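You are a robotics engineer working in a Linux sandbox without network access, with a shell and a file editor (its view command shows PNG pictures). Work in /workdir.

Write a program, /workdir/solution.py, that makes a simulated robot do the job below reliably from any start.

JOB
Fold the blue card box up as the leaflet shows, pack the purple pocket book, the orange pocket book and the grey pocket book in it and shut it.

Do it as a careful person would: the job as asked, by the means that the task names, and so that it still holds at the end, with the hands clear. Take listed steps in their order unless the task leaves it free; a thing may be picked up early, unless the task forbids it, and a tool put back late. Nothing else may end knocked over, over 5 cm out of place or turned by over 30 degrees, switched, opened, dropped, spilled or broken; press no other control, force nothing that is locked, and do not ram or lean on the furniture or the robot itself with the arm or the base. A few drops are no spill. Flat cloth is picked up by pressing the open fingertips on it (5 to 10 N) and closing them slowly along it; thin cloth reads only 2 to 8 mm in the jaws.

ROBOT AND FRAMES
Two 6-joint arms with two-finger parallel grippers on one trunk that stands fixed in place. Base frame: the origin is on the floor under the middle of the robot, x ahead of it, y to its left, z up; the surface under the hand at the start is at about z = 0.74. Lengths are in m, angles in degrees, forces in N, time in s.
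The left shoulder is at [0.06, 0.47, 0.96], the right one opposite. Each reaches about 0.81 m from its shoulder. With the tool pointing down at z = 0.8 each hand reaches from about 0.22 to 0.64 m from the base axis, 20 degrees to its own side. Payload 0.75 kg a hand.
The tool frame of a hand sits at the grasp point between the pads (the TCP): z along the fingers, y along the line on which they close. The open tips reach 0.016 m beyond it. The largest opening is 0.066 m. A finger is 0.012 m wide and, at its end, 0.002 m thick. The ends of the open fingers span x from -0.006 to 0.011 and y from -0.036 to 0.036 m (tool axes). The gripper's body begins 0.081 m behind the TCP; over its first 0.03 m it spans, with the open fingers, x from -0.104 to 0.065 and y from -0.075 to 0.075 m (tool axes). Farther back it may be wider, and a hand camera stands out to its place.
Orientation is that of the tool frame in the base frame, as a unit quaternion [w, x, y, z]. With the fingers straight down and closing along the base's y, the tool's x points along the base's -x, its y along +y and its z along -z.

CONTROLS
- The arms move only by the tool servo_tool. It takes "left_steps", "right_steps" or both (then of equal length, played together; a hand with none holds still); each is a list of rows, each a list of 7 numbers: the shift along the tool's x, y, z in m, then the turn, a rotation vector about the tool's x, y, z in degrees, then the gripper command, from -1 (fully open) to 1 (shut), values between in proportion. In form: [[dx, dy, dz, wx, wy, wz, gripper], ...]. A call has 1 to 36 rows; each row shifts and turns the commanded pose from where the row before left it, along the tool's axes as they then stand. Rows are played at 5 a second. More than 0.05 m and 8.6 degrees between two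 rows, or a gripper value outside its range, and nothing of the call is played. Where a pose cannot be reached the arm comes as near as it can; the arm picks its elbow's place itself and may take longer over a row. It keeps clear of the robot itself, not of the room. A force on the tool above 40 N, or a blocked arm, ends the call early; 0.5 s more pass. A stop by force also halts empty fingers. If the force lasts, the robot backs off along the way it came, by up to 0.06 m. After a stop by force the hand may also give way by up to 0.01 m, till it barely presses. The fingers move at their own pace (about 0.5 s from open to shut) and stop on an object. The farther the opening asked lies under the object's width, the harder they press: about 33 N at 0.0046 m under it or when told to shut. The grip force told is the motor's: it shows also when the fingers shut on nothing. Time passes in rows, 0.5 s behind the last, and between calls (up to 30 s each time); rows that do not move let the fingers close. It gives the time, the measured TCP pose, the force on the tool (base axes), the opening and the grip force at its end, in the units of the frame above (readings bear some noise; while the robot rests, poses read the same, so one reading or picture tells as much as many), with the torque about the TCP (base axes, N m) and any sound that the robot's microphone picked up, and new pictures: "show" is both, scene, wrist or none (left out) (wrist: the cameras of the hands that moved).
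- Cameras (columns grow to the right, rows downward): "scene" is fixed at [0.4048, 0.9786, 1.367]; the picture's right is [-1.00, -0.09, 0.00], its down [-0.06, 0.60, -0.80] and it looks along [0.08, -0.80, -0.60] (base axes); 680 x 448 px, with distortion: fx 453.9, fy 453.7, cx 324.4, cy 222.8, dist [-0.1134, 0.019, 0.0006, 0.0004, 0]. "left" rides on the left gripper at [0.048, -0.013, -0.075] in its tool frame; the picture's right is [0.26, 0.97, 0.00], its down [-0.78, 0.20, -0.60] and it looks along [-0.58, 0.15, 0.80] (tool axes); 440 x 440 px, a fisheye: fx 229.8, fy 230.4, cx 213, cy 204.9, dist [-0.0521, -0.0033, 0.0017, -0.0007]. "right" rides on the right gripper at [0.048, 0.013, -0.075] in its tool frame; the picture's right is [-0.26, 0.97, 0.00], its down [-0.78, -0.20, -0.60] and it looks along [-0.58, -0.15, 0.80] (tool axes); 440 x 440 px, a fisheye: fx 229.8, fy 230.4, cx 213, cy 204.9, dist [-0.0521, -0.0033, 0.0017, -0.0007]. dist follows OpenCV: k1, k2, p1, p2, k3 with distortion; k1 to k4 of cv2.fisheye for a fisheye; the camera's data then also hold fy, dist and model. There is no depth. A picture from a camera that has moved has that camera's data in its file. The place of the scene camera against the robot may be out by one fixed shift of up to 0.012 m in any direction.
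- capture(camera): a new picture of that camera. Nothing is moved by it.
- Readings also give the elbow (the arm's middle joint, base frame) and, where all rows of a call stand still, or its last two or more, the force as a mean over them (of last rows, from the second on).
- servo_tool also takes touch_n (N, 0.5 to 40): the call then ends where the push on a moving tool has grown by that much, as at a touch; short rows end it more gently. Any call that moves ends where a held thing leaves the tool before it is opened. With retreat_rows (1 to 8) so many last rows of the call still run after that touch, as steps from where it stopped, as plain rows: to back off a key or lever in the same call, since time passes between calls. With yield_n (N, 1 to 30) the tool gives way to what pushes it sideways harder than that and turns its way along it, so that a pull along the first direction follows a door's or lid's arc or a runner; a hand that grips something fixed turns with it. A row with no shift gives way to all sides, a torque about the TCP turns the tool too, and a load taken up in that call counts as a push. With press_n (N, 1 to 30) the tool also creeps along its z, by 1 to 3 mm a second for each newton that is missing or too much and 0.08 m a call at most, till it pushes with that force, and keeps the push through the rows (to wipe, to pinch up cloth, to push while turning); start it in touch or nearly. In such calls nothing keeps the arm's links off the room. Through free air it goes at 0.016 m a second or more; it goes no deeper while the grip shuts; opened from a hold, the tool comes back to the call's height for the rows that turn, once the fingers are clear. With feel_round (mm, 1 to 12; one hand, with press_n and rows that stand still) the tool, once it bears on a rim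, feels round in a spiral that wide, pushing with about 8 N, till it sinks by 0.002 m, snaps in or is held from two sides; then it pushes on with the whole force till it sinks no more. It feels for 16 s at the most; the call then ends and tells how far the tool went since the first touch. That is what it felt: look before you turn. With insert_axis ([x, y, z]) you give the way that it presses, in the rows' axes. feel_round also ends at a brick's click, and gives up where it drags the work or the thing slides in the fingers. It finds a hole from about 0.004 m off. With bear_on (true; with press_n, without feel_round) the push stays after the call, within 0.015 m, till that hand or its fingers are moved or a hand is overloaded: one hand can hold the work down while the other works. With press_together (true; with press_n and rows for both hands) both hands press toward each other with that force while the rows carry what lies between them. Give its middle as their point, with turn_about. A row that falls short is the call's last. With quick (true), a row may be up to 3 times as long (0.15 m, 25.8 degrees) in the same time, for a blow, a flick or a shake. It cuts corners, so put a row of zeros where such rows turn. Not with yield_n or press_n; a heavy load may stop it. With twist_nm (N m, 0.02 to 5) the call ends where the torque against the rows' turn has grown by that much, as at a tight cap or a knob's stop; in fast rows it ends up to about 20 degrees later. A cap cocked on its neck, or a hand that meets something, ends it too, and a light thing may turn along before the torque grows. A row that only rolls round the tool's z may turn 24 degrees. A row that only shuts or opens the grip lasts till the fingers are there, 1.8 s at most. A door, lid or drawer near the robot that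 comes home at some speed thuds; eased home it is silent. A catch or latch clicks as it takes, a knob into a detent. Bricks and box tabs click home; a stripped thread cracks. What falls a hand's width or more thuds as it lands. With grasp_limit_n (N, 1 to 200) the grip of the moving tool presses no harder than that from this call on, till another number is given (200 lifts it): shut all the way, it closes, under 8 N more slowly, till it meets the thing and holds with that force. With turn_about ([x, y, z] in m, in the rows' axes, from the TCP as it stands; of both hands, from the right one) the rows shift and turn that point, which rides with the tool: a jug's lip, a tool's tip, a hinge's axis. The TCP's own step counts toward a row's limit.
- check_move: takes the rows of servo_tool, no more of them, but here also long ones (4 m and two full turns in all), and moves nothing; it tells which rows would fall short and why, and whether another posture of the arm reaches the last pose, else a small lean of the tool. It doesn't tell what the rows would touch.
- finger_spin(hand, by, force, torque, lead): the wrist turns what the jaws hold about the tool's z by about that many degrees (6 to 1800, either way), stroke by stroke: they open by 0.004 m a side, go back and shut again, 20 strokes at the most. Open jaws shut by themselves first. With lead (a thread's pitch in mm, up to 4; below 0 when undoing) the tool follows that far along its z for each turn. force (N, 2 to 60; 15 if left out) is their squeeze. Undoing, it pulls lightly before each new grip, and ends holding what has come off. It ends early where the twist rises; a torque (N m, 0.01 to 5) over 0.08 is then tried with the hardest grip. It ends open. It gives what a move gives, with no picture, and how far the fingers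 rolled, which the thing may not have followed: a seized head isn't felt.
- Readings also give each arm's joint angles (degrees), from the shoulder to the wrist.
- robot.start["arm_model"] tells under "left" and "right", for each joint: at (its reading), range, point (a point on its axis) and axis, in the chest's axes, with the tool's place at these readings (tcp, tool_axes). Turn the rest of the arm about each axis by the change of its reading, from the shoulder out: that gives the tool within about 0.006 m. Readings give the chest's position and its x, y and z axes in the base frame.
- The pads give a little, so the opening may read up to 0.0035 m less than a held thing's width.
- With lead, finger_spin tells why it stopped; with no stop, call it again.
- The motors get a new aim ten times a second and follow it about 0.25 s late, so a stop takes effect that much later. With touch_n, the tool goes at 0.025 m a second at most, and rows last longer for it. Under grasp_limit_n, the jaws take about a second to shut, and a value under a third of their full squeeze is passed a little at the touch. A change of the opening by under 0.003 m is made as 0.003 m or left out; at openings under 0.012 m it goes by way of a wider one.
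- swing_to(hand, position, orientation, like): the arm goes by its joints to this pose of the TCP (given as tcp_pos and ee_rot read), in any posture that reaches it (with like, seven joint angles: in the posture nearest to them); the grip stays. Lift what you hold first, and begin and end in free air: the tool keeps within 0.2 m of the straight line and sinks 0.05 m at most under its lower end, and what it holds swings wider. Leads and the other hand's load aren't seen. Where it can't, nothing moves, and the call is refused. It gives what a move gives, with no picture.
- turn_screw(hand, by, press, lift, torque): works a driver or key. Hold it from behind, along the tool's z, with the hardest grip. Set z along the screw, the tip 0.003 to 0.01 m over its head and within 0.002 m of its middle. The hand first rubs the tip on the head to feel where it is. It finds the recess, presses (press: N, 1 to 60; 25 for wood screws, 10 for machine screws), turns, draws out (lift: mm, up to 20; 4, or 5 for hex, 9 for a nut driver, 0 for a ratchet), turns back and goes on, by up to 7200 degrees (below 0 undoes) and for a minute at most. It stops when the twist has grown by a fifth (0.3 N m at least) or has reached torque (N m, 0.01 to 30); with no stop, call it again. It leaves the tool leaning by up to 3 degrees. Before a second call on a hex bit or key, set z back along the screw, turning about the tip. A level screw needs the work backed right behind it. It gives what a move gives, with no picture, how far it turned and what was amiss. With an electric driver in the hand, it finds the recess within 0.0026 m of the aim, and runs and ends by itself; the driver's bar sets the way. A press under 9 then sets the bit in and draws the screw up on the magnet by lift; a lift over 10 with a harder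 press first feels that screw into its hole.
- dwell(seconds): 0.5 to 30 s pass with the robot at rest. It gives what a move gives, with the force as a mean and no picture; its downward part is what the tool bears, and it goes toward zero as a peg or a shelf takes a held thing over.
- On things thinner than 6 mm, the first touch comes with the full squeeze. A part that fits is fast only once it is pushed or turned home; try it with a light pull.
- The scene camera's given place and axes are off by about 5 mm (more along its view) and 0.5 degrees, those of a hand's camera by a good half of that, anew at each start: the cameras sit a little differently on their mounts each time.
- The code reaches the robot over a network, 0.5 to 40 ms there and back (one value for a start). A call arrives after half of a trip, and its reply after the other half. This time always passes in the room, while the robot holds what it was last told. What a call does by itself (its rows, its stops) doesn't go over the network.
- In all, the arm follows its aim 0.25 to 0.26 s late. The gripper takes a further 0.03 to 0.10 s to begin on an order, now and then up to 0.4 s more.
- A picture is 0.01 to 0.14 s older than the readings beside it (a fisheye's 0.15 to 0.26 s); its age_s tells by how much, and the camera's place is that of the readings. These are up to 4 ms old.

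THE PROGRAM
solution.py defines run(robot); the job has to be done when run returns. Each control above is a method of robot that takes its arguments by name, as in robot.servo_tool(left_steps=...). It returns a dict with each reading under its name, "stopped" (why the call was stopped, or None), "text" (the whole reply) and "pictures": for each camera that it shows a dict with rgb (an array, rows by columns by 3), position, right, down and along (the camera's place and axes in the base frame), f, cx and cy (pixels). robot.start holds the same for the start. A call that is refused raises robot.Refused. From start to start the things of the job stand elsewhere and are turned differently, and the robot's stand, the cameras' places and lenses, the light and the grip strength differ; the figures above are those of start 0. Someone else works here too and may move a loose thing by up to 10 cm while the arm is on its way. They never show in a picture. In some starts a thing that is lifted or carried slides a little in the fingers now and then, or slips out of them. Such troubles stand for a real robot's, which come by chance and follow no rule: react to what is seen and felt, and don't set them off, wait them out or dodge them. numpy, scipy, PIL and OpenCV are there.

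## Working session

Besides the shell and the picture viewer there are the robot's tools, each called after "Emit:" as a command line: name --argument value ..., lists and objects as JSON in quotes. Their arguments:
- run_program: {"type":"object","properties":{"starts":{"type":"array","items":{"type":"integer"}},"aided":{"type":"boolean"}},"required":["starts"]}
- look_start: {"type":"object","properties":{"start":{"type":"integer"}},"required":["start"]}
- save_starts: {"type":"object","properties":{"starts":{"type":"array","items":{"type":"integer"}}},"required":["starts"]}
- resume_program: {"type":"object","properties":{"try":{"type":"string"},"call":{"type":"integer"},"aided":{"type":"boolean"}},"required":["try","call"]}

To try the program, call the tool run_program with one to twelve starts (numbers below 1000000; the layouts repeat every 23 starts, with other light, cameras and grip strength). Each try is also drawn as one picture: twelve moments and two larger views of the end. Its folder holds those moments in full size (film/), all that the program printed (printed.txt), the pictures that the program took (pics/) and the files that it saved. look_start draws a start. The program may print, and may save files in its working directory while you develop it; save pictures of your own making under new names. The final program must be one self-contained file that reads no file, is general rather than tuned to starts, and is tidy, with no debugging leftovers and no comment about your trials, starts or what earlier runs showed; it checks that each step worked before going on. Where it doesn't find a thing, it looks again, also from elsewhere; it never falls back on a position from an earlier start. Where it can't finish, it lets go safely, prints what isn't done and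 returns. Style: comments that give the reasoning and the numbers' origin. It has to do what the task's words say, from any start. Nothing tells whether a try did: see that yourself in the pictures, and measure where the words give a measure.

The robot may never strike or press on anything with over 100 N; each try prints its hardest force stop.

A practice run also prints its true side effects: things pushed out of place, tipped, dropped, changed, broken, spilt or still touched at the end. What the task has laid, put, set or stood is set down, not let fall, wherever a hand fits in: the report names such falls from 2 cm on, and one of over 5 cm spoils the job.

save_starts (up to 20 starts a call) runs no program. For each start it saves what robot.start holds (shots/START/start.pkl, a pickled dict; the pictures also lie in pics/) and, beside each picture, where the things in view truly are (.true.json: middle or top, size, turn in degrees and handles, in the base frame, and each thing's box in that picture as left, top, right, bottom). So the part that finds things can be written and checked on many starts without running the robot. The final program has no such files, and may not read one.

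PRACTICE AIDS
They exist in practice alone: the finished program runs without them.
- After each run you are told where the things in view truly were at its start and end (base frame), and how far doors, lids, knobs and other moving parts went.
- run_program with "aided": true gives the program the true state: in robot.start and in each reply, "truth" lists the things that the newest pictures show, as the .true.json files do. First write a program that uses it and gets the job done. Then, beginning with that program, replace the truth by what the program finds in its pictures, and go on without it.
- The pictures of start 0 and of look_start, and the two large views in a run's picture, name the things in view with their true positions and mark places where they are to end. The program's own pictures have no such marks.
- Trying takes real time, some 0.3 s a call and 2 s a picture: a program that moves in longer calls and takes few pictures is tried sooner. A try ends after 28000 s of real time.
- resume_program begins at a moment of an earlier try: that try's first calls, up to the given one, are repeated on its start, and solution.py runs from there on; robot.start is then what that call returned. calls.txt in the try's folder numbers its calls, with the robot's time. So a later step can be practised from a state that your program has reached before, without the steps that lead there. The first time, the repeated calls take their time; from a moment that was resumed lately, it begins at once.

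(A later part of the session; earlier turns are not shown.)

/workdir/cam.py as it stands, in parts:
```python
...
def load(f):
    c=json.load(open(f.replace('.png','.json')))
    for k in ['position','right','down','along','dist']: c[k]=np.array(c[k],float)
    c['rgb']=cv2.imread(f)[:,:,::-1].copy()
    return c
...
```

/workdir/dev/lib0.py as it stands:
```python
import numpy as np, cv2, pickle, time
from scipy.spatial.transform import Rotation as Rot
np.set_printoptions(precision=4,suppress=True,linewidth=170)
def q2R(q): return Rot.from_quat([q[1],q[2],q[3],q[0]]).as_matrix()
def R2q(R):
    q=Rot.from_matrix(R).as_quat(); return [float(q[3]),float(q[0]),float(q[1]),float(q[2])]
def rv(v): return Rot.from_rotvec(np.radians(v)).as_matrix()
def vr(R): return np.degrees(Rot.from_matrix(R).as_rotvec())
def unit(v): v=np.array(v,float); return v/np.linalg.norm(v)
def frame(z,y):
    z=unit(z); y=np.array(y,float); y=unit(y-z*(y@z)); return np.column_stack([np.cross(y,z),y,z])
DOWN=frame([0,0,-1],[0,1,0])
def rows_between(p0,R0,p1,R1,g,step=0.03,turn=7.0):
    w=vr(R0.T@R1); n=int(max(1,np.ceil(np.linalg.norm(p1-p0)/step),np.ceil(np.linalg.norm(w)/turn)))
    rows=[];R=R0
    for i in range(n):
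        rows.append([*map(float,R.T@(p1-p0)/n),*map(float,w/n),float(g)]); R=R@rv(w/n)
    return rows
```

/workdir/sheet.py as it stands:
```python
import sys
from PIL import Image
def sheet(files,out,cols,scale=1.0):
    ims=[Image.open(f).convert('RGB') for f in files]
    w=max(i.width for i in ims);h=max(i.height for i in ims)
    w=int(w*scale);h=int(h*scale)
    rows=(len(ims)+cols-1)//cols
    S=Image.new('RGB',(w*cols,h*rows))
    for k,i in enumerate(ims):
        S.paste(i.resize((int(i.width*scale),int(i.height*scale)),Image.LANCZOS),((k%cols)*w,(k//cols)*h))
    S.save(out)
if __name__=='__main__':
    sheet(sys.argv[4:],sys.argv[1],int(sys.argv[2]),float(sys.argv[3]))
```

View /workdir/v/a.png

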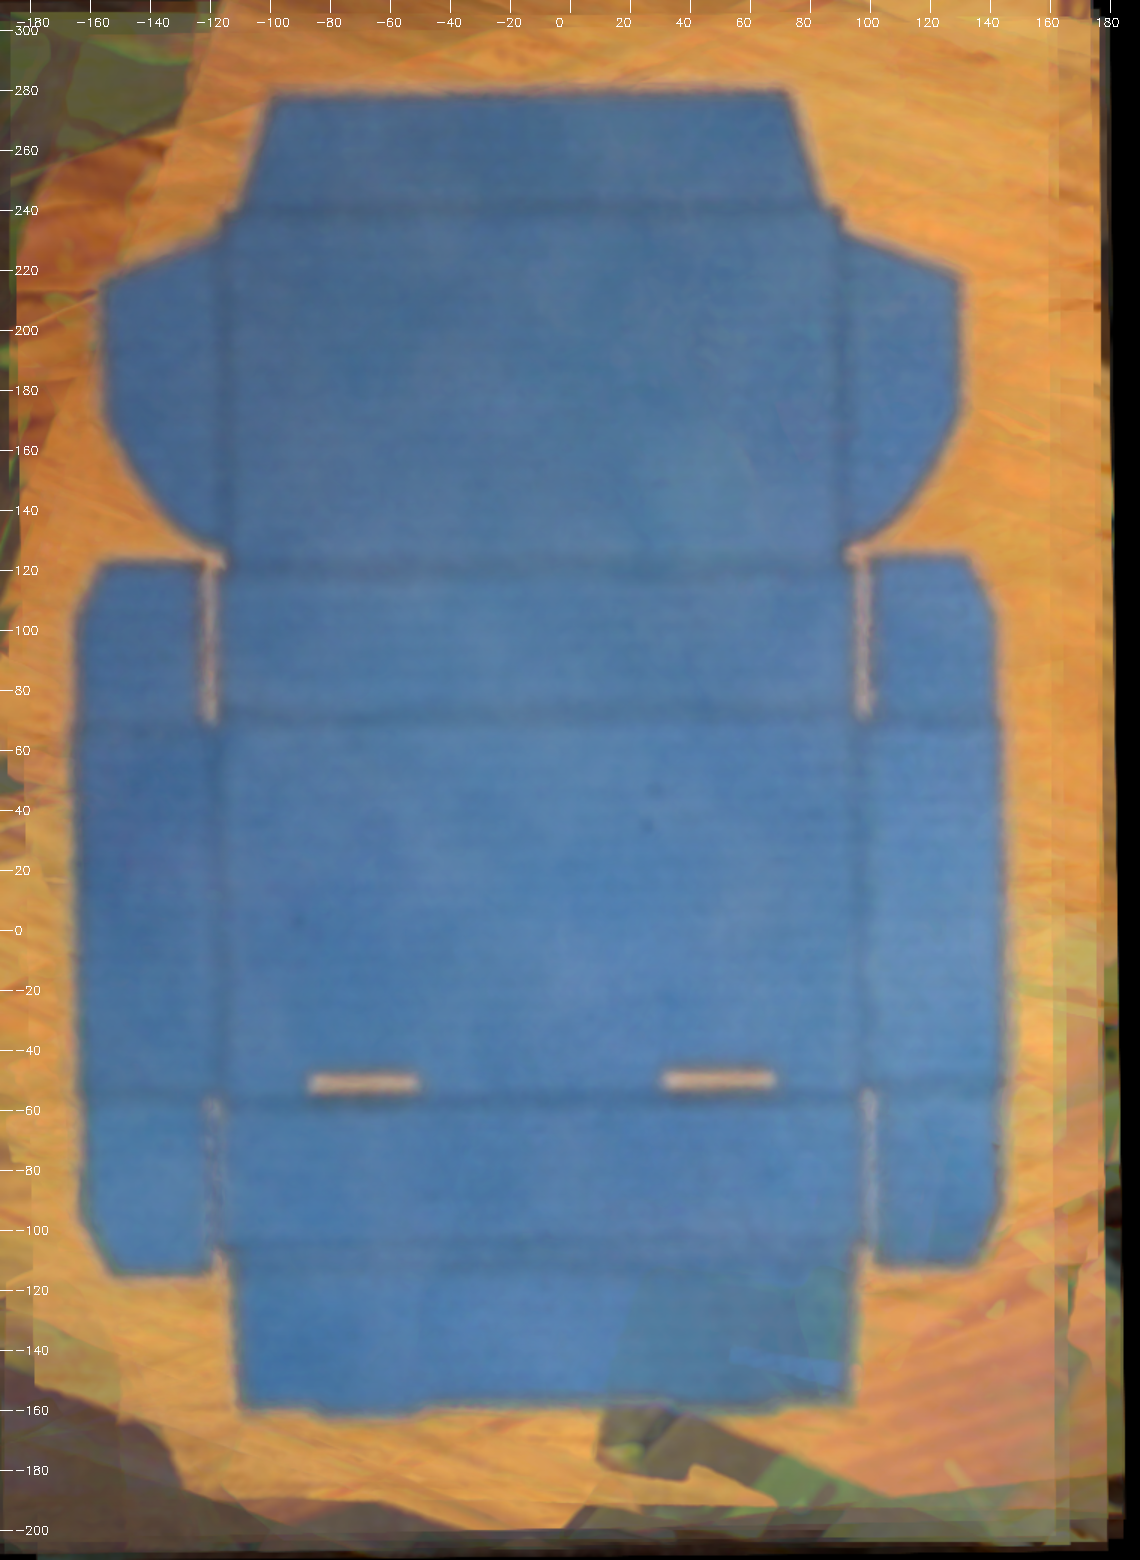

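```bash
cd /workdir; python3 sheet.py v/a.png 2 1.8 shots/0/pics/000_left.png runs/003_start0/pics/005_left.png; python3 -c "
import importlib
for m in ['numpy','scipy','cv2','PIL','matplotlib','numba','sklearn']:
    try: print(m,importlib.import_module(m).__version__)
    except Exception as e: print(m,'no')"; which gcc g++ cc
```

```text
numpy 2.3.5
scipy 1.16.1
cv2 4.12.0
PIL 12.3.0
matplotlib no
numba no
sklearn nowhich: no gcc in (/usr/local/sbin:/usr/local/bin:/usr/sbin:/usr/bin:/sbin:/bin)
which: no g++ in (/usr/local/sbin:/usr/local/bin:/usr/sbin:/usr/bin:/sbin:/bin)
which: no cc in (/usr/local/sbin:/usr/local/bin:/usr/sbin:/usr/bin:/sbin:/bin)
```

View /workdir/v/a.png

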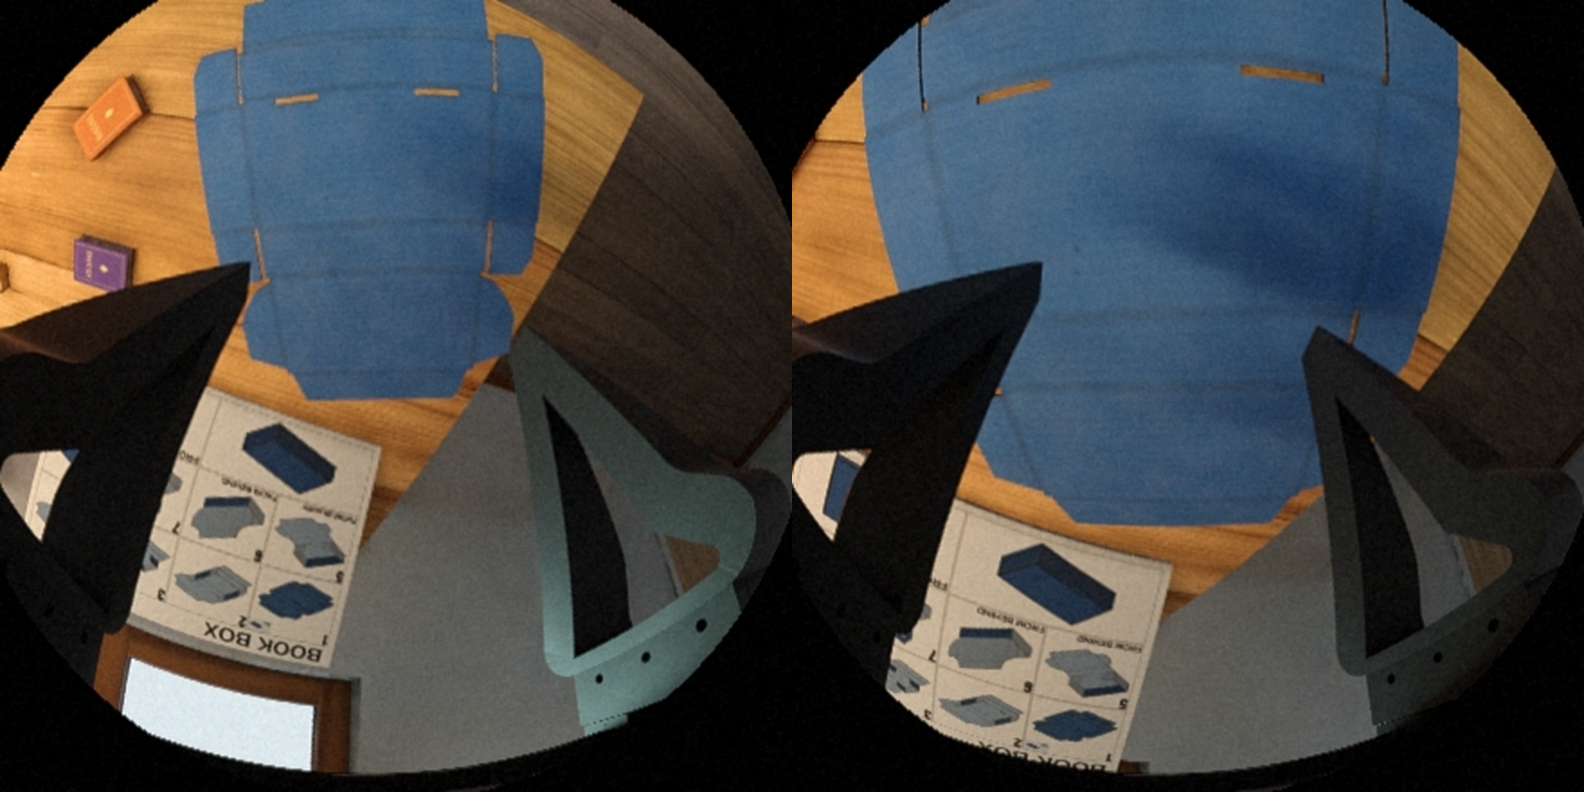

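```bash
cd /workdir; cat >> dev/lib0.py <<'E'
def Rz(a):
    c,s=np.cos(np.radians(a)),np.sin(np.radians(a)); return np.array([[c,-s,0],[s,c,0],[0,0,1.]])
def Ry(a):
    c,s=np.cos(np.radians(a)),np.sin(np.radians(a)); return np.array([[c,0,s],[0,1.,0],[-s,0,c]])
def Rx(a):
    c,s=np.cos(np.radians(a)),np.sin(np.radians(a)); return np.array([[1.,0,0],[0,c,-s],[0,s,c]])
L1,A1,L2,L3=0.30585,11.227,0.3,0.1997
SIDE={'left':-1,'right':1}
LO=np.array([-175,-104,2,-175,-105,-175.]);HI=np.array([175,70,178,175,126,175.])
def shoulder(h): return np.array([0.06,-0.47*SIDE[h],0.96])
def fk(h,q,full=False):
    s=SIDE[h]; A=Rz(s*q[0]); e=shoulder(h)+L1*(A@Ry(q[1]+A1))[:,2]; B=A@Ry(q[1]+q[2]); w=e+L2*B[:,2]
    C=B@Rz(s*q[3]); R=C@Ry(q[4])@Rz(s*q[5]); p=w+L3*R[:,2]
    if full:
        ax=[s*A[:,2],A[:,1],A[:,1],s*B[:,2],C[:,1],s*R[:,2]]; pt=[shoulder(h),shoulder(h),e,w,w,w]
        return p,R,np.array(ax),np.array(pt)
    return p,R
def ik(h,p,R,near=None):
    s=SIDE[h]; w=p-L3*R[:,2]-shoulder(h); r=np.hypot(w[0],w[1]); d=np.linalg.norm(w)
    if d>L1+L2-1e-4: return None
    yaw=np.degrees(np.arctan2(w[1],w[0])); a=np.degrees(np.arctan2(r,w[2]))
    u=a-np.degrees(np.arccos((L1*L1+d*d-L2*L2)/(2*L1*d))); f=a+np.degrees(np.arccos((L2*L2+d*d-L1*L1)/(2*L2*d)))
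    M=(Rz(yaw)@Ry(f)).T@R
    b=np.degrees(np.arccos(np.clip(M[2,2],-1,1))); a3=np.degrees(np.arctan2(M[1,2],M[0,2])); a5=np.degrees(np.arctan2(M[2,1],-M[2,0]))
    wrap=lambda x:(x+180)%360-180
    c=[np.array([s*yaw,u-A1,f-u+A1,s*a3,b,s*a5]),np.array([s*yaw,u-A1,f-u+A1,wrap(s*a3+180),-b,wrap(s*a5+180)])]
    if near is None: return c[0]
    return min(c,key=lambda q:np.abs(q-near).sum())
def q6(r,h): return np.delete(np.array(r[h+'_joint angles'],float),2)
LOG=[]
class Bot:
    def __init__(s,robot):
        s.robot=robot; s.r=robot.start; s.cmd={};s.g={};s.n=0
        for h in SIDE: s.cmd[h]=s.read(h); s.g[h]=1-2*min(1,s.r[h+'_opening']/0.0659)
        s.log('start',s.r)
    def log(s,tag,r):
        LOG.append(dict(tag=tag,cmd=dict(s.cmd),g=dict(s.g),r=r))
    def read(s,h): return np.array(s.r[h+'_tcp_pos']),q2R(s.r[h+'_ee_rot'])
    def path(s,h,pts,show='none',step=0.03,turn=7.0,tag='',hold=0,**kw):
        p,R=s.cmd[h];rows=[]
        for p1,R1,g in pts:
            p1=np.array(p1,float); g=s.g[h] if g is None else g
            rows+=rows_between(p,R,p1,R1,g,step,turn); p,R=p1,R1; s.g[h]=g
        rows+=[[0,0,0,0,0,0,float(s.g[h])]]*hold
        s.cmd[h]=(p,R)
        while rows:
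            s.r=s.robot.servo_tool(**{h+'_steps':rows[:36]},show=show if len(rows)<=36 else 'none',**kw); rows=rows[36:]; s.n+=1
            if s.r['stopped']: print('STOP',s.r['stopped']); break
        s.log(tag,s.r)
        return s.r
    def go(s,h,p,R,g=None,**kw): return s.path(h,[(p,R,g)],**kw)
    def pr(s,h,tag=''):
        p,R=s.read(h); print('#%d'%s.n,tag,'p',p,'err',np.round((p-s.cmd[h][0])*1000,1),np.round(vr(R@s.cmd[h][1].T),1),'F',s.r[h+'_contact_force'],'open',s.r[h+'_opening'],s.r[h+'_grasp_force'])
def save(): pickle.dump(LOG,open('log.pkl','wb'))
def tru(r): return {t['name'].replace('blue card box','').strip() or 'box':t for t in r.get('truth',[])}
def grip(o): return float(np.clip(1-2*o/0.066,-1,1))
E
cat > dev/e2.py <<'E'
def run(robot):
    b=Bot(robot); T=tru(robot.start); c=np.array(T['box']['centre']); h='left'
    rng=np.random.default_rng(int(c[0]*1000))
    k=0
    while k<26:
        p=c+np.array([rng.uniform(-.08,.1),rng.uniform(-.12,.08),rng.uniform(.07,.24)])
        a=rng.uniform(0,360); t=rng.uniform(0,40)
        R=rv(t*np.array([np.cos(np.radians(a)),np.sin(np.radians(a)),0]))@Rz(rng.uniform(-100,100))@DOWN
        q=ik(h,p,R)
        if q is None or (q<LO+5).any() or (q>HI-5).any() or q[4]<20: continue
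        cam=p+R@[0.048,-0.013,-0.075]; al=R@[-0.58,0.15,0.8]; al=unit(al-0.35*R@[-0.78,0.2,-0.6])
        if unit(c+[0.03,0,0]-cam)@al<0.9: continue
        if (p-0.15*R[:,2])[0]<0.3: continue
        b.go(h,p,R,-1,show='wrist',hold=2); b.pr(h); k+=1
    for g in [-0.5,0,0.5,1]:
        b.go(h,c+[0,0,0.1],DOWN,g,show='wrist',hold=3); b.pr(h)
    save()
E
cat dev/lib0.py dev/e2.py > solution.py; python3 - <<'E'
exec(open('dev/lib0.py').read())
for i in range(3):
  s=pickle.load(open(f'shots/{i}/start.pkl','rb'))
  for h in SIDE:
    p,R=fk(h,q6(s,h)); print(p-s[h+'_tcp_pos'],vr(R@q2R(s[h+'_ee_rot']).T),ik(h,np.array(s[h+'_tcp_pos']),q2R(s[h+'_ee_rot']))-q6(s,h))
    c=s['pictures'][h]; R=q2R(s[h+'_ee_rot']); print('   ',R.T@(c['position']-s[h+'_tcp_pos']),R.T@c['right'],R.T@c['along'],c['f'],c['cx'],c['cy'],c['dist'])
E
```

```text
[-0.      0.0001 -0.0002] [-0.058   0.0815  0.0152] [ 0.0477 -0.0392  0.0035 -0.0721 -0.0332  0.0373]
    [ 0.0485 -0.0126 -0.0729] [ 0.2551  0.9669 -0.0013] [-0.5752  0.1528  0.8036] 229.8 213.0 204.9 [-0.0521 -0.0033  0.0017 -0.0007]
[-0.0002  0.0002  0.0007] [0.0818 0.0044 0.0705] [-0.0135 -0.0718  0.2739 -0.0408 -0.1303  0.0442]
    [ 0.0474  0.0129 -0.0744] [-0.2564  0.9666  0.0004] [-0.5755 -0.1529  0.8035] 229.8 213.0 204.9 [-0.0521 -0.0033  0.0017 -0.0007]
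[-0.0002  0.0001  0.0003] [-0.0315  0.0636 -0.0996] [ 0.0248  0.0021  0.0484 -0.0414 -0.1065  0.1265]
    [ 0.0484 -0.0123 -0.073 ] [0.2575 0.9663 0.0026] [-0.5774  0.1518  0.8023] 229.8 213.0 204.9 [-0.0521 -0.0033  0.0017 -0.0007]
[ 0.0003 -0.0005  0.0001] [-0.0662  0.0355 -0.0292] [ 0.0557  0.0218 -0.0278 -0.0018 -0.0691  0.0257]
    [ 0.047   0.0129 -0.0744] [-0.2556  0.9668  0.0008] [-0.578  -0.1535  0.8015] 229.8 213.0 204.9 [-0.0521 -0.0033  0.0017 -0.0007]
[-0.0001  0.0001 -0.0004] [ 0.0829  0.1111 -0.0827] [ 0.0048 -0.0583  0.0026 -0.0049 -0.083   0.0875]
    [ 0.0488 -0.0125 -0.0728] [ 0.2561  0.9666 -0.002 ] [-0.5738  0.1537  0.8045] 229.8 213.0 204.9 [-0.0521 -0.0033  0.0017 -0.0007]
[-0.0002 -0.0002  0.    ] [-0.0499  0.0152 -0.0451] [-0.0093  0.0233 -0.0381  0.0145 -0.035  -0.0548]
    [ 0.0477  0.013  -0.0743] [-0.2558  0.9667  0.0008] [-0.5747 -0.1527  0.804 ] 229.8 213.0 204.9 [-0.0521 -0.0033  0.0017 -0.0007]
```

Emit:
run_program --starts '[0,2,13]' --aided true

```text
start 0: the program ran to its end; ended at 89 s after 30 calls; force stops 0; side effects: none; picture: runs/004_start0/film.png
truly, at the start (base frame, m): blue card box middle [0.435, 0.379, 0.741], turned -69.0 degrees; purple pocket book middle [0.607, 0.123, 0.748], turned 177.0 degrees; blue card box inside top [0.437, 0.38, 0.743], turned -69.0 degrees; orange pocket book middle [0.441, 0.113, 0.748], turned -138.0 degrees; grey pocket book middle [0.369, -0.145, 0.748], turned 179.0 degrees; letter i block middle [0.288, -0.001, 0.752], turned -83.0 degrees; blue card box back wall middle [0.518, 0.411, 0.741], turned to -0.0 degrees (shut 90.0, open 0.0); blue card box front wall middle [0.353, 0.348, 0.741], turned to -0.0 degrees (shut 90.0, open 0.0); blue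 card box left side middle [0.388, 0.502, 0.741], turned to 0.0 degrees (shut 90.0, open 0.0); blue card box wall top middle [0.327, 0.338, 0.741], turned to -0.0 degrees (shut 90.0, open 0.0); blue card box left back ear middle [0.47, 0.533, 0.741], turned to 0.0 degrees (shut 90.0, open 0.0); blue card box right side middle [0.482, 0.257, 0.741], turned to 0.0 degrees (shut 90.0, open 0.0); blue card box inner wall middle [0.302, 0.329, 0.741], turned to -0.0 degrees (shut 90.0, open 0.0); blue card box left front ear middle [0.304, 0.469, 0.741], turned to -0.0 degrees (shut 90.0, open 0.0); blue card box lid middle [0.595, 0.441, 0.741], turned to -0.0 degrees (shut 90.0, open 0.0); blue card box right back ear middle [0.564, 0.289, 0.741], turned to 0.0 degrees (shut 90.0, open 0.0)
truly, at the end (base frame, m): blue card box middle [0.435, 0.379, 0.741], turned -69.0 degrees; purple pocket book middle [0.607, 0.123, 0.748], turned 177.0 degrees; blue card box inside top [0.437, 0.38, 0.743], turned -69.0 degrees; orange pocket book middle [0.441, 0.113, 0.748], turned -138.0 degrees; grey pocket book middle [0.369, -0.145, 0.748], turned 179.0 degrees; blue card box front wall middle [0.353, 0.348, 0.741], turned to -0.0 degrees (shut 90.0, open 0.0); blue card box back wall middle [0.518, 0.411, 0.741], turned to -0.0 degrees (shut 90.0, open 0.0); blue card box wall top middle [0.327, 0.338, 0.741], turned to -0.0 degrees (shut 90.0, open 0.0); blue card box right side middle [0.482, 0.257, 0.741], turned to 0.0 degrees (shut 90.0, open 0.0); blue card box left side middle [0.388, 0.502, 0.741], turned to 0.0 degrees (shut 90.0, open 0.0); blue card box inner wall middle [0.302, 0.329, 0.741], turned to -0.0 degrees (shut 90.0, open 0.0); blue card box right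 back ear middle [0.564, 0.289, 0.741], turned to 0.0 degrees (shut 90.0, open 0.0); blue card box right front ear middle [0.398, 0.225, 0.741], turned to -0.0 degrees (shut 90.0, open 0.0); blue card box left back ear middle [0.47, 0.533, 0.741], turned to 0.0 degrees (shut 90.0, open 0.0); blue card box left front ear middle [0.304, 0.469, 0.741], turned to -0.0 degrees (shut 90.0, open 0.0); blue card box lid middle [0.595, 0.441, 0.741], turned to -0.0 degrees (shut 90.0, open 0.0)
truly, parts that move: blue card box back wall turns from 90 (shut) to 0 (open) degrees: -0 at the start, -0 to -0 on the way, -0 at the end; blue card box front wall turns from 90 (shut) to 0 (open) degrees: -0 at the start, -0 to -0 on the way, -0 at the end; blue card box left side turns from 90 (shut) to 0 (open) degrees: 0 at the start, 0 to 0 on the way, 0 at the end; blue card box wall top turns from 90 (shut) to 0 (open) degrees: -0 at the start, -0 to -0 on the way, -0 at the end; blue card box left back ear turns from 90 (shut) to 0 (open) degrees: 0 at the start, 0 to 0 on the way, 0 at the end; blue card box right side turns from 90 (shut) to 0 (open) degrees: 0 at the start, 0 to 0 on the way, 0 at the end; blue card box inner wall turns from 90 (shut) to 0 (open) degrees: -0 at the start, -0 to -0 on the way, -0 at the end; blue card box left front ear turns from 90 (shut) to 0 (open) degrees: -0 at the start, -0 to -0 on the way, -0 at the end
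 F [4.6, -2.7, -0.1] open 0.0659 0.1
#7  p [0.3665 0.4006 0.8669] err [ 1.5 -1.4  2.4] [-0.  -0.5 -0.2] F [1.6, -0.6, 1.7] open 0.0659 0.1
#8  p [0.521  0.2646 0.9623] err [0.2 0.7 0.5] [ 0.4 -0.3  0. ] F [-9.5, 4.3, -1.9] open 0.0659 0.1
#9  p [0.4468 0.4065 0.8428] err [-0.5 -1.  -4.4] [-0.1  0.7  0.2] F [6.0, -1.8, -2.5] open 0.0659 0.1
#10  p [0.386  0.4546 0.9648] err [ 1.4 -1.3 -1.9] [-0.6  0.1  0.1] F [4.7, 1.6, -1.6] open 0.0659 0.0
#11  p [0.4102 0.3664 0.8614] err [-0.8  0.1  0.7] [-0.1 -0.5  0. ] F [-4.4, 2.3, -0.5] open 0.0659 0.1
#12  p [0.4545 0.3117 0.9315] err [-1.5 -0.2  1.1] [-0.  -0.3 -0.1] F [-6.4, 2.0, -1.1] open 0.0659 0.1
#13  p [0.4472 0.3354 0.9154] err [ 1.2 -1.2  2.2] [-0.  -0.4 -0.1] F [-1.1, -0.5, 1.5] open 0.0659 0.0
#14  p [0.3678 0.4361 0.8866] err [ 0.3 -2.  -1.9] [-0.3  0.2  0.3] F [4.9, -1.2, -0.3] open 0.0659 0.2
#15  p [0.4326 0.2754 0.9029] err [0.5 1.9 1.6] [ 0.  -0.1 -0.2] F [-6.0, 3.1, -0.6] open 0.0659 0.1
#16  p [0.4061 0.333  0.8623] err [-0.1 -0.5 -3.2] [ 0.3  0.7 -0. ] F [5.7, -2.3, -1.1] open 0.0659 0.1
#17  p [0.4684 0.4551 0.8285] err [-1.2 -0.4  1.6] [-0.3 -0.1  0.2] F [-4.8, 0.7, 1.9] open 0.0659 0.0
#18  p [0.479  0.4157 0.8224] err [-0.7  0.1  1.7] [-0.2 -0.3  0.1] F [-5.9, 0.6, 1.2] open 0.0659 0.0
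#19  p [0.474  0.3549 0.8555] err [-0.1 -0.1  1.4] [-0.  -0.2  0.4] F [-5.6, 0.9, 0.5] open 0.0659 0.2
#20  p [0.4835 0.2725 0.8448] err [0.6 0.5 2.1] [-0.3 -0.1  0. ] F [-6.3, 4.6, 0.5] open 0.0659 0.1
#21  p [0.3746 0.3962 0.9322] err [ 0.8 -0.8 -1.3] [0.2 0.2 0.1] F [3.6, -1.6, -0.5] open 0.0659 0.0
#22  p [0.3706 0.4133 0.9521] err [-1.8  0.2 -5.3] [-0.   0.7 -0. ] F [0.3, -0.3, -3.7] open 0.0659 0.1
#23  p [0.5016 0.3833 0.8625] err [-3.1 -0.6  1. ] [ 0.1  0.2 -0.3] F [-5.1, 1.8, 1.0] open 0.0659 0.1
#24  p [0.4519 0.4317 0.9373] err [ 1.7 -0.9 -4.9] [-0.5  0.5  0.3] F [6.5, -0.2, -1.5] open 0.0659 0.0
#25  p [0.3686 0.4328 0.8378] err [ 2.7 -1.4  2.3] [-0.1 -0.3 -0.2] F [1.7, 0.3, 1.3] open 0.0659 0.0
#26  p [0.4309 0.3496 0.8435] err [0.4 1.2 1.3] [ 0.1 -0.3 -0.2] F [-5.5, 1.6, 0.0] open 0.0659 0.1
#27  p [0.4347 0.3788 0.8369] err [-0.3 -0.2 -4.1] [-0.2  0.7  0. ] F [7.1, -0.6, -2.6] open 0.05 0.0
#28  p [0.4347 0.3788 0.8369] err [-0.3 -0.2 -4.1] [-0.2  0.7  0. ] F [1.9, -0.5, -1.9] open 0.0329 0.0
#29  p [0.4347 0.3788 0.8369] err [-0.3 -0.2 -4.1] [-0.2  0.7  0. ] F [1.7, -0.1, -1.6] open 0.017 0.0
#30  p [0.4347 0.3788 0.8369] err [-0.3 -0.2 -4.1] [-0.2  0.7  0. ] F [3.0, -0.2, -2.4] open 0.0 25.5

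start 2: the program ran to its end; ended at 82 s after 30 calls; force stops 0; side effects: none; picture: runs/004_start2/film.png
truly, at the start (base frame, m): blue card box middle [0.442, 0.254, 0.741], turned -82.0 degrees; purple pocket book middle [0.52, 0.003, 0.748], turned 72.0 degrees; blue card box inside top [0.443, 0.254, 0.743], turned -82.0 degrees; orange pocket book middle [0.408, -0.166, 0.748], turned 148.0 degrees; grey pocket book middle [0.356, 0.0, 0.748], turned -76.0 degrees; letter i block middle [0.285, -0.087, 0.752], turned -82.0 degrees; blue card box right front ear middle [0.371, 0.112, 0.741], turned to -0.0 degrees (shut 90.0, open 0.0); blue card box right side middle [0.46, 0.125, 0.741], turned to 0.0 degrees (shut 90.0, open 0.0); blue card box wall top middle [0.327, 0.238, 0.741], turned to -0.0 degrees (shut 90.0, open 0.0); blue card box front wall middle [0.354, 0.242, 0.741], turned to -0.0 degrees (shut 90.0, open 0.0); blue card box inner wall middle [0.301, 0.234, 0.741], turned to -0.0 degrees (shut 90.0, open 0.0); blue card box left front ear middle [0.335, 0.371, 0.741], turned to -0.0 degrees (shut 90.0, open 0.0); letter r block middle [0.523, -0.24, 0.752], turned -90.0 degrees; blue card box right back ear middle [0.547, 0.137, 0.741], turned to 0.0 degrees (shut 90.0, open 0.0); blue card box left side middle [0.424, 0.384, 0.741], turned to 0.0 degrees (shut 90.0, open 0.0); blue card box back wall middle [0.529, 0.266, 0.741], turned to -0.0 degrees (shut 90.0, open 0.0)
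truly, at the end (base frame, m): blue card box middle [0.442, 0.254, 0.741], turned -82.0 degrees; purple pocket book middle [0.52, 0.003, 0.748], turned 72.0 degrees; blue card box inside top [0.443, 0.254, 0.743], turned -82.0 degrees; orange pocket book middle [0.408, -0.166, 0.748], turned 148.0 degrees; grey pocket book middle [0.356, 0.0, 0.748], turned -76.0 degrees; blue card box front wall middle [0.354, 0.242, 0.741], turned to -0.0 degrees (shut 90.0, open 0.0); blue card box back wall middle [0.529, 0.266, 0.741], turned to -0.0 degrees (shut 90.0, open 0.0); blue card box wall top middle [0.327, 0.238, 0.741], turned to -0.0 degrees (shut 90.0, open 0.0); blue card box right side middle [0.46, 0.125, 0.741], turned to 0.0 degrees (shut 90.0, open 0.0); blue card box left side middle [0.424, 0.384, 0.741], turned to 0.0 degrees (shut 90.0, open 0.0); blue card box inner wall middle [0.301, 0.234, 0.741], turned to -0.0 degrees (shut 90.0, open 0.0); blue card box right front ear middle [0.371, 0.112, 0.741], turned to -0.0 degrees (shut 90.0, open 0.0); blue card box left front ear middle [0.335, 0.371, 0.741], turned to -0.0 degrees (shut 90.0, open 0.0); blue card box right back ear middle [0.547, 0.137, 0.741], turned to 0.0 degrees (shut 90.0, open 0.0); blue card box left back ear middle [0.511, 0.396, 0.741], turned to 0.0 degrees (shut 90.0, open 0.0); blue card box lid middle [0.611, 0.278, 0.741], turned to -0.0 degrees (shut 90.0, open 0.0)
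truly, parts that move: blue card box right front ear turns from 90 (shut) to 0 (open) degrees: -0 at the start, -0 to -0 on the way, -0 at the end; blue card box right side turns from 90 (shut) to 0 (open) degrees: 0 at the start, 0 to 0 on the way, 0 at the end; blue card box wall top turns from 90 (shut) to 0 (open) degrees: -0 at the start, -0 to -0 on the way, -0 at the end; blue card box front wall turns from 90 (shut) to 0 (open) degrees: -0 at the start, -0 to -0 on the way, -0 at the end; blue card box inner wall turns from 90 (shut) to 0 (open) degrees: -0 at the start, -0 to -0 on the way, -0 at the end; blue card box left front ear turns from 90 (shut) to 0 (open) degrees: -0 at the start, -0 to -0 on the way, -0 at the end; blue card box right back ear turns from 90 (shut) to 0 (open) degrees: 0 at the start, 0 to 0 on the way, 0 at the end; blue card box left side turns from 90 (shut) to 0 (open) degrees: 0 at the start, 0 to 0 on the way, 0 at the end
-0.3 -0.5 -0.1] F [0.4, -0.5, 2.8] open 0.066 0.0
#7  p [0.4116 0.1938 0.9704] err [-1.9  1.2  0.4] [ 0.3 -0.3 -0.4] F [-6.6, 3.7, -1.9] open 0.066 0.0
#8  p [0.3713 0.1517 0.9029] err [-0.4  0.2  2.9] [-0.1 -0.1 -0.2] F [-2.0, 3.3, -0.6] open 0.066 0.1
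#9  p [0.389  0.2705 0.8148] err [-1.3  0.8 -3.6] [ 0.5  0.6 -0.1] F [6.0, -2.1, -1.6] open 0.066 0.1
#10  p [0.5067 0.247  0.94  ] err [-2.   1.4  0.2] [-0.4  0.4  0.1] F [-6.8, 4.5, -1.4] open 0.066 0.0
#11  p [0.3709 0.1847 0.9157] err [ 1.1 -0.4 -5.6] [0.5 0.1 0.5] F [6.2, -5.9, -1.0] open 0.066 0.0
#12  p [0.433  0.3126 0.8264] err [ 1.3 -1.6  3.6] [-0.1 -0.2 -0.1] F [0.4, 0.9, 2.1] open 0.066 0.1
#13  p [0.4557 0.2941 0.8353] err [-1.1 -0.6  1.4] [-0.3  0.1  0.5] F [-6.6, 1.6, 0.8] open 0.066 0.1
#14  p [0.4587 0.2048 0.9235] err [ -2.3   0.8 -10.5] [ 0.2  1.6 -0.1] F [0.5, 0.8, -3.5] open 0.066 0.0
#15  p [0.4192 0.248  0.855 ] err [ 2.  -0.6  4.9] [-0.3 -0.2  0.5] F [1.5, -0.3, 2.4] open 0.066 0.2
#16  p [0.4702 0.2596 0.883 ] err [-2.3  0.4  1.5] [ 0.1 -0.1 -0.2] F [-6.6, 0.9, -0.6] open 0.066 0.0
#17  p [0.5072 0.2875 0.9143] err [-1.8 -2.   1.2] [-0.5  0.1 -0.1] F [-9.5, 2.3, -0.5] open 0.066 0.1
#18  p [0.4528 0.1996 0.9411] err [-0.1  0.7 -6.9] [0.9 1.1 0.2] F [7.2, -4.1, 0.1] open 0.066 0.1
#19  p [0.4592 0.2909 0.9188] err [-2.9 -0.6  0.7] [-0.3  0.2  0.4] F [-7.4, 2.1, -1.8] open 0.066 0.1
#20  p [0.4489 0.1461 0.9692] err [-1.1 -1.8  0.4] [ 0.   0.1 -0.4] F [-9.1, 8.6, -3.2] open 0.066 0.0
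#21  p [0.442  0.1482 0.9636] err [ 0.6 -0.4 -9.7] [1.  0.8 0.4] F [5.7, -8.7, 0.5] open 0.066 0.0
#22  p [0.5213 0.3135 0.8991] err [-2.   2.1  0.6] [-0.1  0.1  0.4] F [-7.7, 1.4, -1.0] open 0.066 0.0
#23  p [0.5192 0.2439 0.9803] err [-2.7 -1.1  0.6] [-0.2  0.3  0.1] F [-9.0, 4.6, -2.7] open 0.066 0.1
#24  p [0.4375 0.1911 0.9094] err [-1.5  0.2 -8.4] [ 0.7  1.  -0. ] F [6.2, -6.1, -0.1] open 0.066 0.1
#25  p [0.5055 0.2066 0.8326] err [-1.3 -0.7  0.7] [0.1 0.1 0. ] F [1.2, -0.1, 1.2] open 0.066 0.0
#26  p [0.4872 0.2474 0.8019] err [ -5.    2.5 -10.6] [ 0.9  1.5 -0.1] F [-0.4, 0.2, -3.1] open 0.066 0.1
#27  p [0.4416 0.2528 0.8339] err [-0.4 -1.2 -7.1] [ 0.3  0.6 -0.3] F [6.3, -4.4, -2.6] open 0.05 0.1
#28  p [0.4412 0.2527 0.8339] err [-0.8 -1.3 -7.1] [ 0.3  0.7 -0.2] F [5.9, -3.1, -3.5] open 0.033 0.1
#29  p [0.4413 0.2531 0.834 ] err [-0.7 -0.9 -7. ] [ 0.5  0.7 -0.3] F [5.9, -3.7, -2.9] open 0.017 0.1
#30  p [0.4408 0.2539 0.8342] err [-1.2 -0.1 -6.8] [0.5 0.7 0.2] F [7.0, -5.0, -2.3] open 0.0 23.4

start 13: the program ran to its end; ended at 89 s after 30 calls; force stops 0; side effects: none; picture: runs/004_start13/film.png
truly, at the start (base frame, m): blue card box middle [0.465, 0.32, 0.741], turned -75.0 degrees; purple pocket book middle [0.555, 0.058, 0.748], turned 29.0 degrees; blue card box inside top [0.466, 0.32, 0.743], turned -75.0 degrees; orange pocket book middle [0.42, 0.05, 0.748], turned 103.0 degrees; grey pocket book middle [0.446, -0.092, 0.748], turned 93.0 degrees; blue card box inner wall middle [0.327, 0.284, 0.741], turned to -0.0 degrees (shut 90.0, open 0.0); blue card box wall top middle [0.353, 0.291, 0.741], turned to -0.0 degrees (shut 90.0, open 0.0); blue card box front wall middle [0.379, 0.298, 0.741], turned to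 -0.0 degrees (shut 90.0, open 0.0); letter i block middle [0.272, -0.063, 0.752], turned -86.0 degrees; blue card box right front ear middle [0.411, 0.171, 0.741], turned to -0.0 degrees (shut 90.0, open 0.0); blue card box left front ear middle [0.344, 0.423, 0.741], turned to -0.0 degrees (shut 90.0, open 0.0); blue card box right side middle [0.498, 0.194, 0.741], turned to 0.0 degrees (shut 90.0, open 0.0); blue card box left side middle [0.431, 0.446, 0.741], turned to 0.0 degrees (shut 90.0, open 0.0); blue card box back wall middle [0.55, 0.342, 0.741], turned to -0.0 degrees (shut 90.0, open 0.0); blue card box right back ear middle [0.583, 0.216, 0.741], turned to 0.0 degrees (shut 90.0, open 0.0); blue card box left back ear middle [0.516, 0.469, 0.741], turned to 0.0 degrees (shut 90.0, open 0.0)
truly, at the end (base frame, m): blue card box middle [0.465, 0.32, 0.741], turned -75.0 degrees; purple pocket book middle [0.555, 0.058, 0.748], turned 29.0 degrees; blue card box inside top [0.466, 0.32, 0.743], turned -75.0 degrees; orange pocket book middle [0.42, 0.05, 0.748], turned 103.0 degrees; grey pocket book middle [0.446, -0.092, 0.748], turned 93.0 degrees; blue card box back wall middle [0.55, 0.342, 0.741], turned to -0.0 degrees (shut 90.0, open 0.0); blue card box front wall middle [0.379, 0.298, 0.741], turned to -0.0 degrees (shut 90.0, open 0.0); blue card box wall top middle [0.353, 0.291, 0.741], turned to -0.0 degrees (shut 90.0, open 0.0); blue card box right side middle [0.498, 0.194, 0.741], turned to 0.0 degrees (shut 90.0, open 0.0); blue card box left side middle [0.431, 0.446, 0.741], turned to 0.0 degrees (shut 90.0, open 0.0); blue card box inner wall middle [0.327, 0.284, 0.741], turned to -0.0 degrees (shut 90.0, open 0.0); blue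 card box right back ear middle [0.583, 0.216, 0.741], turned to 0.0 degrees (shut 90.0, open 0.0); blue card box left back ear middle [0.516, 0.469, 0.741], turned to 0.0 degrees (shut 90.0, open 0.0); blue card box right front ear middle [0.411, 0.171, 0.741], turned to -0.0 degrees (shut 90.0, open 0.0); blue card box left front ear middle [0.344, 0.423, 0.741], turned to -0.0 degrees (shut 90.0, open 0.0); blue card box lid middle [0.63, 0.364, 0.741], turned to -0.0 degrees (shut 90.0, open 0.0)
truly, parts that move: blue card box inner wall turns from 90 (shut) to 0 (open) degrees: -0 at the start, -0 to -0 on the way, -0 at the end; blue card box wall top turns from 90 (shut) to 0 (open) degrees: -0 at the start, -0 to -0 on the way, -0 at the end; blue card box front wall turns from 90 (shut) to 0 (open) degrees: -0 at the start, -0 to -0 on the way, -0 at the end; blue card box right front ear turns from 90 (shut) to 0 (open) degrees: -0 at the start, -0 to -0 on the way, -0 at the end; blue card box left front ear turns from 90 (shut) to 0 (open) degrees: -0 at the start, -0 to -0 on the way, -0 at the end; blue card box right side turns from 90 (shut) to 0 (open) degrees: 0 at the start, 0 to 0 on the way, 0 at the end; blue card box left side turns from 90 (shut) to 0 (open) degrees: 0 at the start, 0 to 0 on the way, 0 at the end; blue card box back wall turns from 90 (shut) to 0 (open) degrees: -0 at the start, -0 to -0 on the way, -0 at the end
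0.2] F [-7.4, 4.2, 0.7] open 0.066 0.1
#7  p [0.4645 0.3682 0.8072] err [-1.6 -2.  -4.8] [-0.1  0.7  0.2] F [1.7, -1.4, -2.6] open 0.066 0.0
#8  p [0.4551 0.2866 0.8359] err [ -3.7   1.8 -10.3] [0.6 1.7 0.1] F [2.1, -1.5, -3.2] open 0.066 0.1
#9  p [0.494  0.3913 0.8805] err [-2.1 -1.7 -0.6] [-0.2  0.1  0.4] F [-7.3, -0.5, 0.5] open 0.066 0.0
#10  p [0.5381 0.294  0.8453] err [-0.3 -0.2  0.4] [-0.2  0.2  0.2] F [-7.0, 2.6, -0.1] open 0.066 0.0
#11  p [0.4569 0.2709 0.9643] err [ 2.1 -0.2 -8. ] [0.2 1.  0.3] F [5.8, -2.7, -0.9] open 0.066 0.2
#12  p [0.4676 0.2934 0.8148] err [-1.1 -2.1  2.4] [-0.3 -0.2 -0. ] F [-2.8, 0.9, 2.6] open 0.066 0.0
#13  p [0.3894 0.3384 0.9069] err [-0.2 -2.5 -3.6] [-0.1  0.7 -0.5] F [6.2, -0.9, -0.6] open 0.066 0.1
#14  p [0.3899 0.2473 0.8381] err [-0.4  1.4  1.9] [-0.3 -0.2  0.1] F [-2.4, 3.4, 0.5] open 0.066 0.1
#15  p [0.3922 0.3013 0.9006] err [-3.2  0.  -7.3] [0.4 1.1 0. ] F [0.6, -0.6, -3.8] open 0.066 0.0
#16  p [0.4684 0.2817 0.9616] err [-2.  -0.5 -0.2] [-0.2  0.1  0.5] F [-6.5, 3.4, -1.5] open 0.066 0.1
#17  p [0.4928 0.3794 0.8241] err [ 1.3 -2.1  4.6] [-0.5 -0.3 -0.1] F [0.7, 0.7, 3.1] open 0.066 0.1
#18  p [0.467  0.3508 0.9613] err [ -1.4  -1.  -11.3] [-0.   1.7 -0. ] F [2.3, -0.8, -3.0] open 0.066 0.1
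#19  p [0.5364 0.3945 0.8939] err [-1.6 -1.9 -0.6] [-0.1  0.1  0.2] F [-8.5, -1.2, -0.2] open 0.066 0.0
#20  p [0.5637 0.3249 0.9504] err [-0.3 -0.8  1.2] [-0.5  0.2  0.2] F [-10.5, 3.9, -2.9] open 0.066 0.0
#21  p [0.5236 0.3179 0.9591] err [  1.4  -1.4 -10.1] [ 0.2  1.4 -0. ] F [10.3, -5.9, 0.3] open 0.066 0.1
#22  p [0.5542 0.2877 0.9049] err [ -0.9  -0.9 -12. ] [ 0.2  1.3 -0.1] F [10.8, -3.5, -0.3] open 0.066 0.2
#23  p [0.4252 0.3915 0.9388] err [ 0.2 -2.4 -2.9] [-0.3  0.9  0.1] F [5.3, 0.3, -1.1] open 0.066 0.1
#24  p [0.4777 0.2719 0.8468] err [-1.1 -0.7  1.4] [-0.4  0.1  0.2] F [-8.3, 5.6, 0.0] open 0.066 0.0
#25  p [0.415  0.3967 0.974 ] err [-0.1 -1.5 -4.2] [0.2 0.5 0.1] F [6.8, -3.1, 0.6] open 0.066 0.0
#26  p [0.385  0.302  0.9649] err [-1.6  0.2  1.4] [-0.3  0.1 -0.1] F [-1.8, 0.3, 0.2] open 0.066 0.0
#27  p [0.4648 0.3161 0.8442] err [-0.2 -3.9  3.2] [-0.6 -0.2  0.1] F [1.0, -0.5, 2.1] open 0.0501 0.1
#28  p [0.4649 0.3161 0.8442] err [-0.1 -3.9  3.2] [-0.7 -0.2  0. ] F [-0.1, -0.1, 2.3] open 0.033 0.0
#29  p [0.4653 0.3166 0.8439] err [ 0.3 -3.4  2.9] [-0.7 -0.3  0. ] F [0.7, -0.5, 2.3] open 0.017 0.0
#30  p [0.4652 0.3179 0.8431] err [ 0.2 -2.1  2.1] [-0.3 -0.2  0. ] F [-2.9, 0.0, 0.3] open 0.0 25.6
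```

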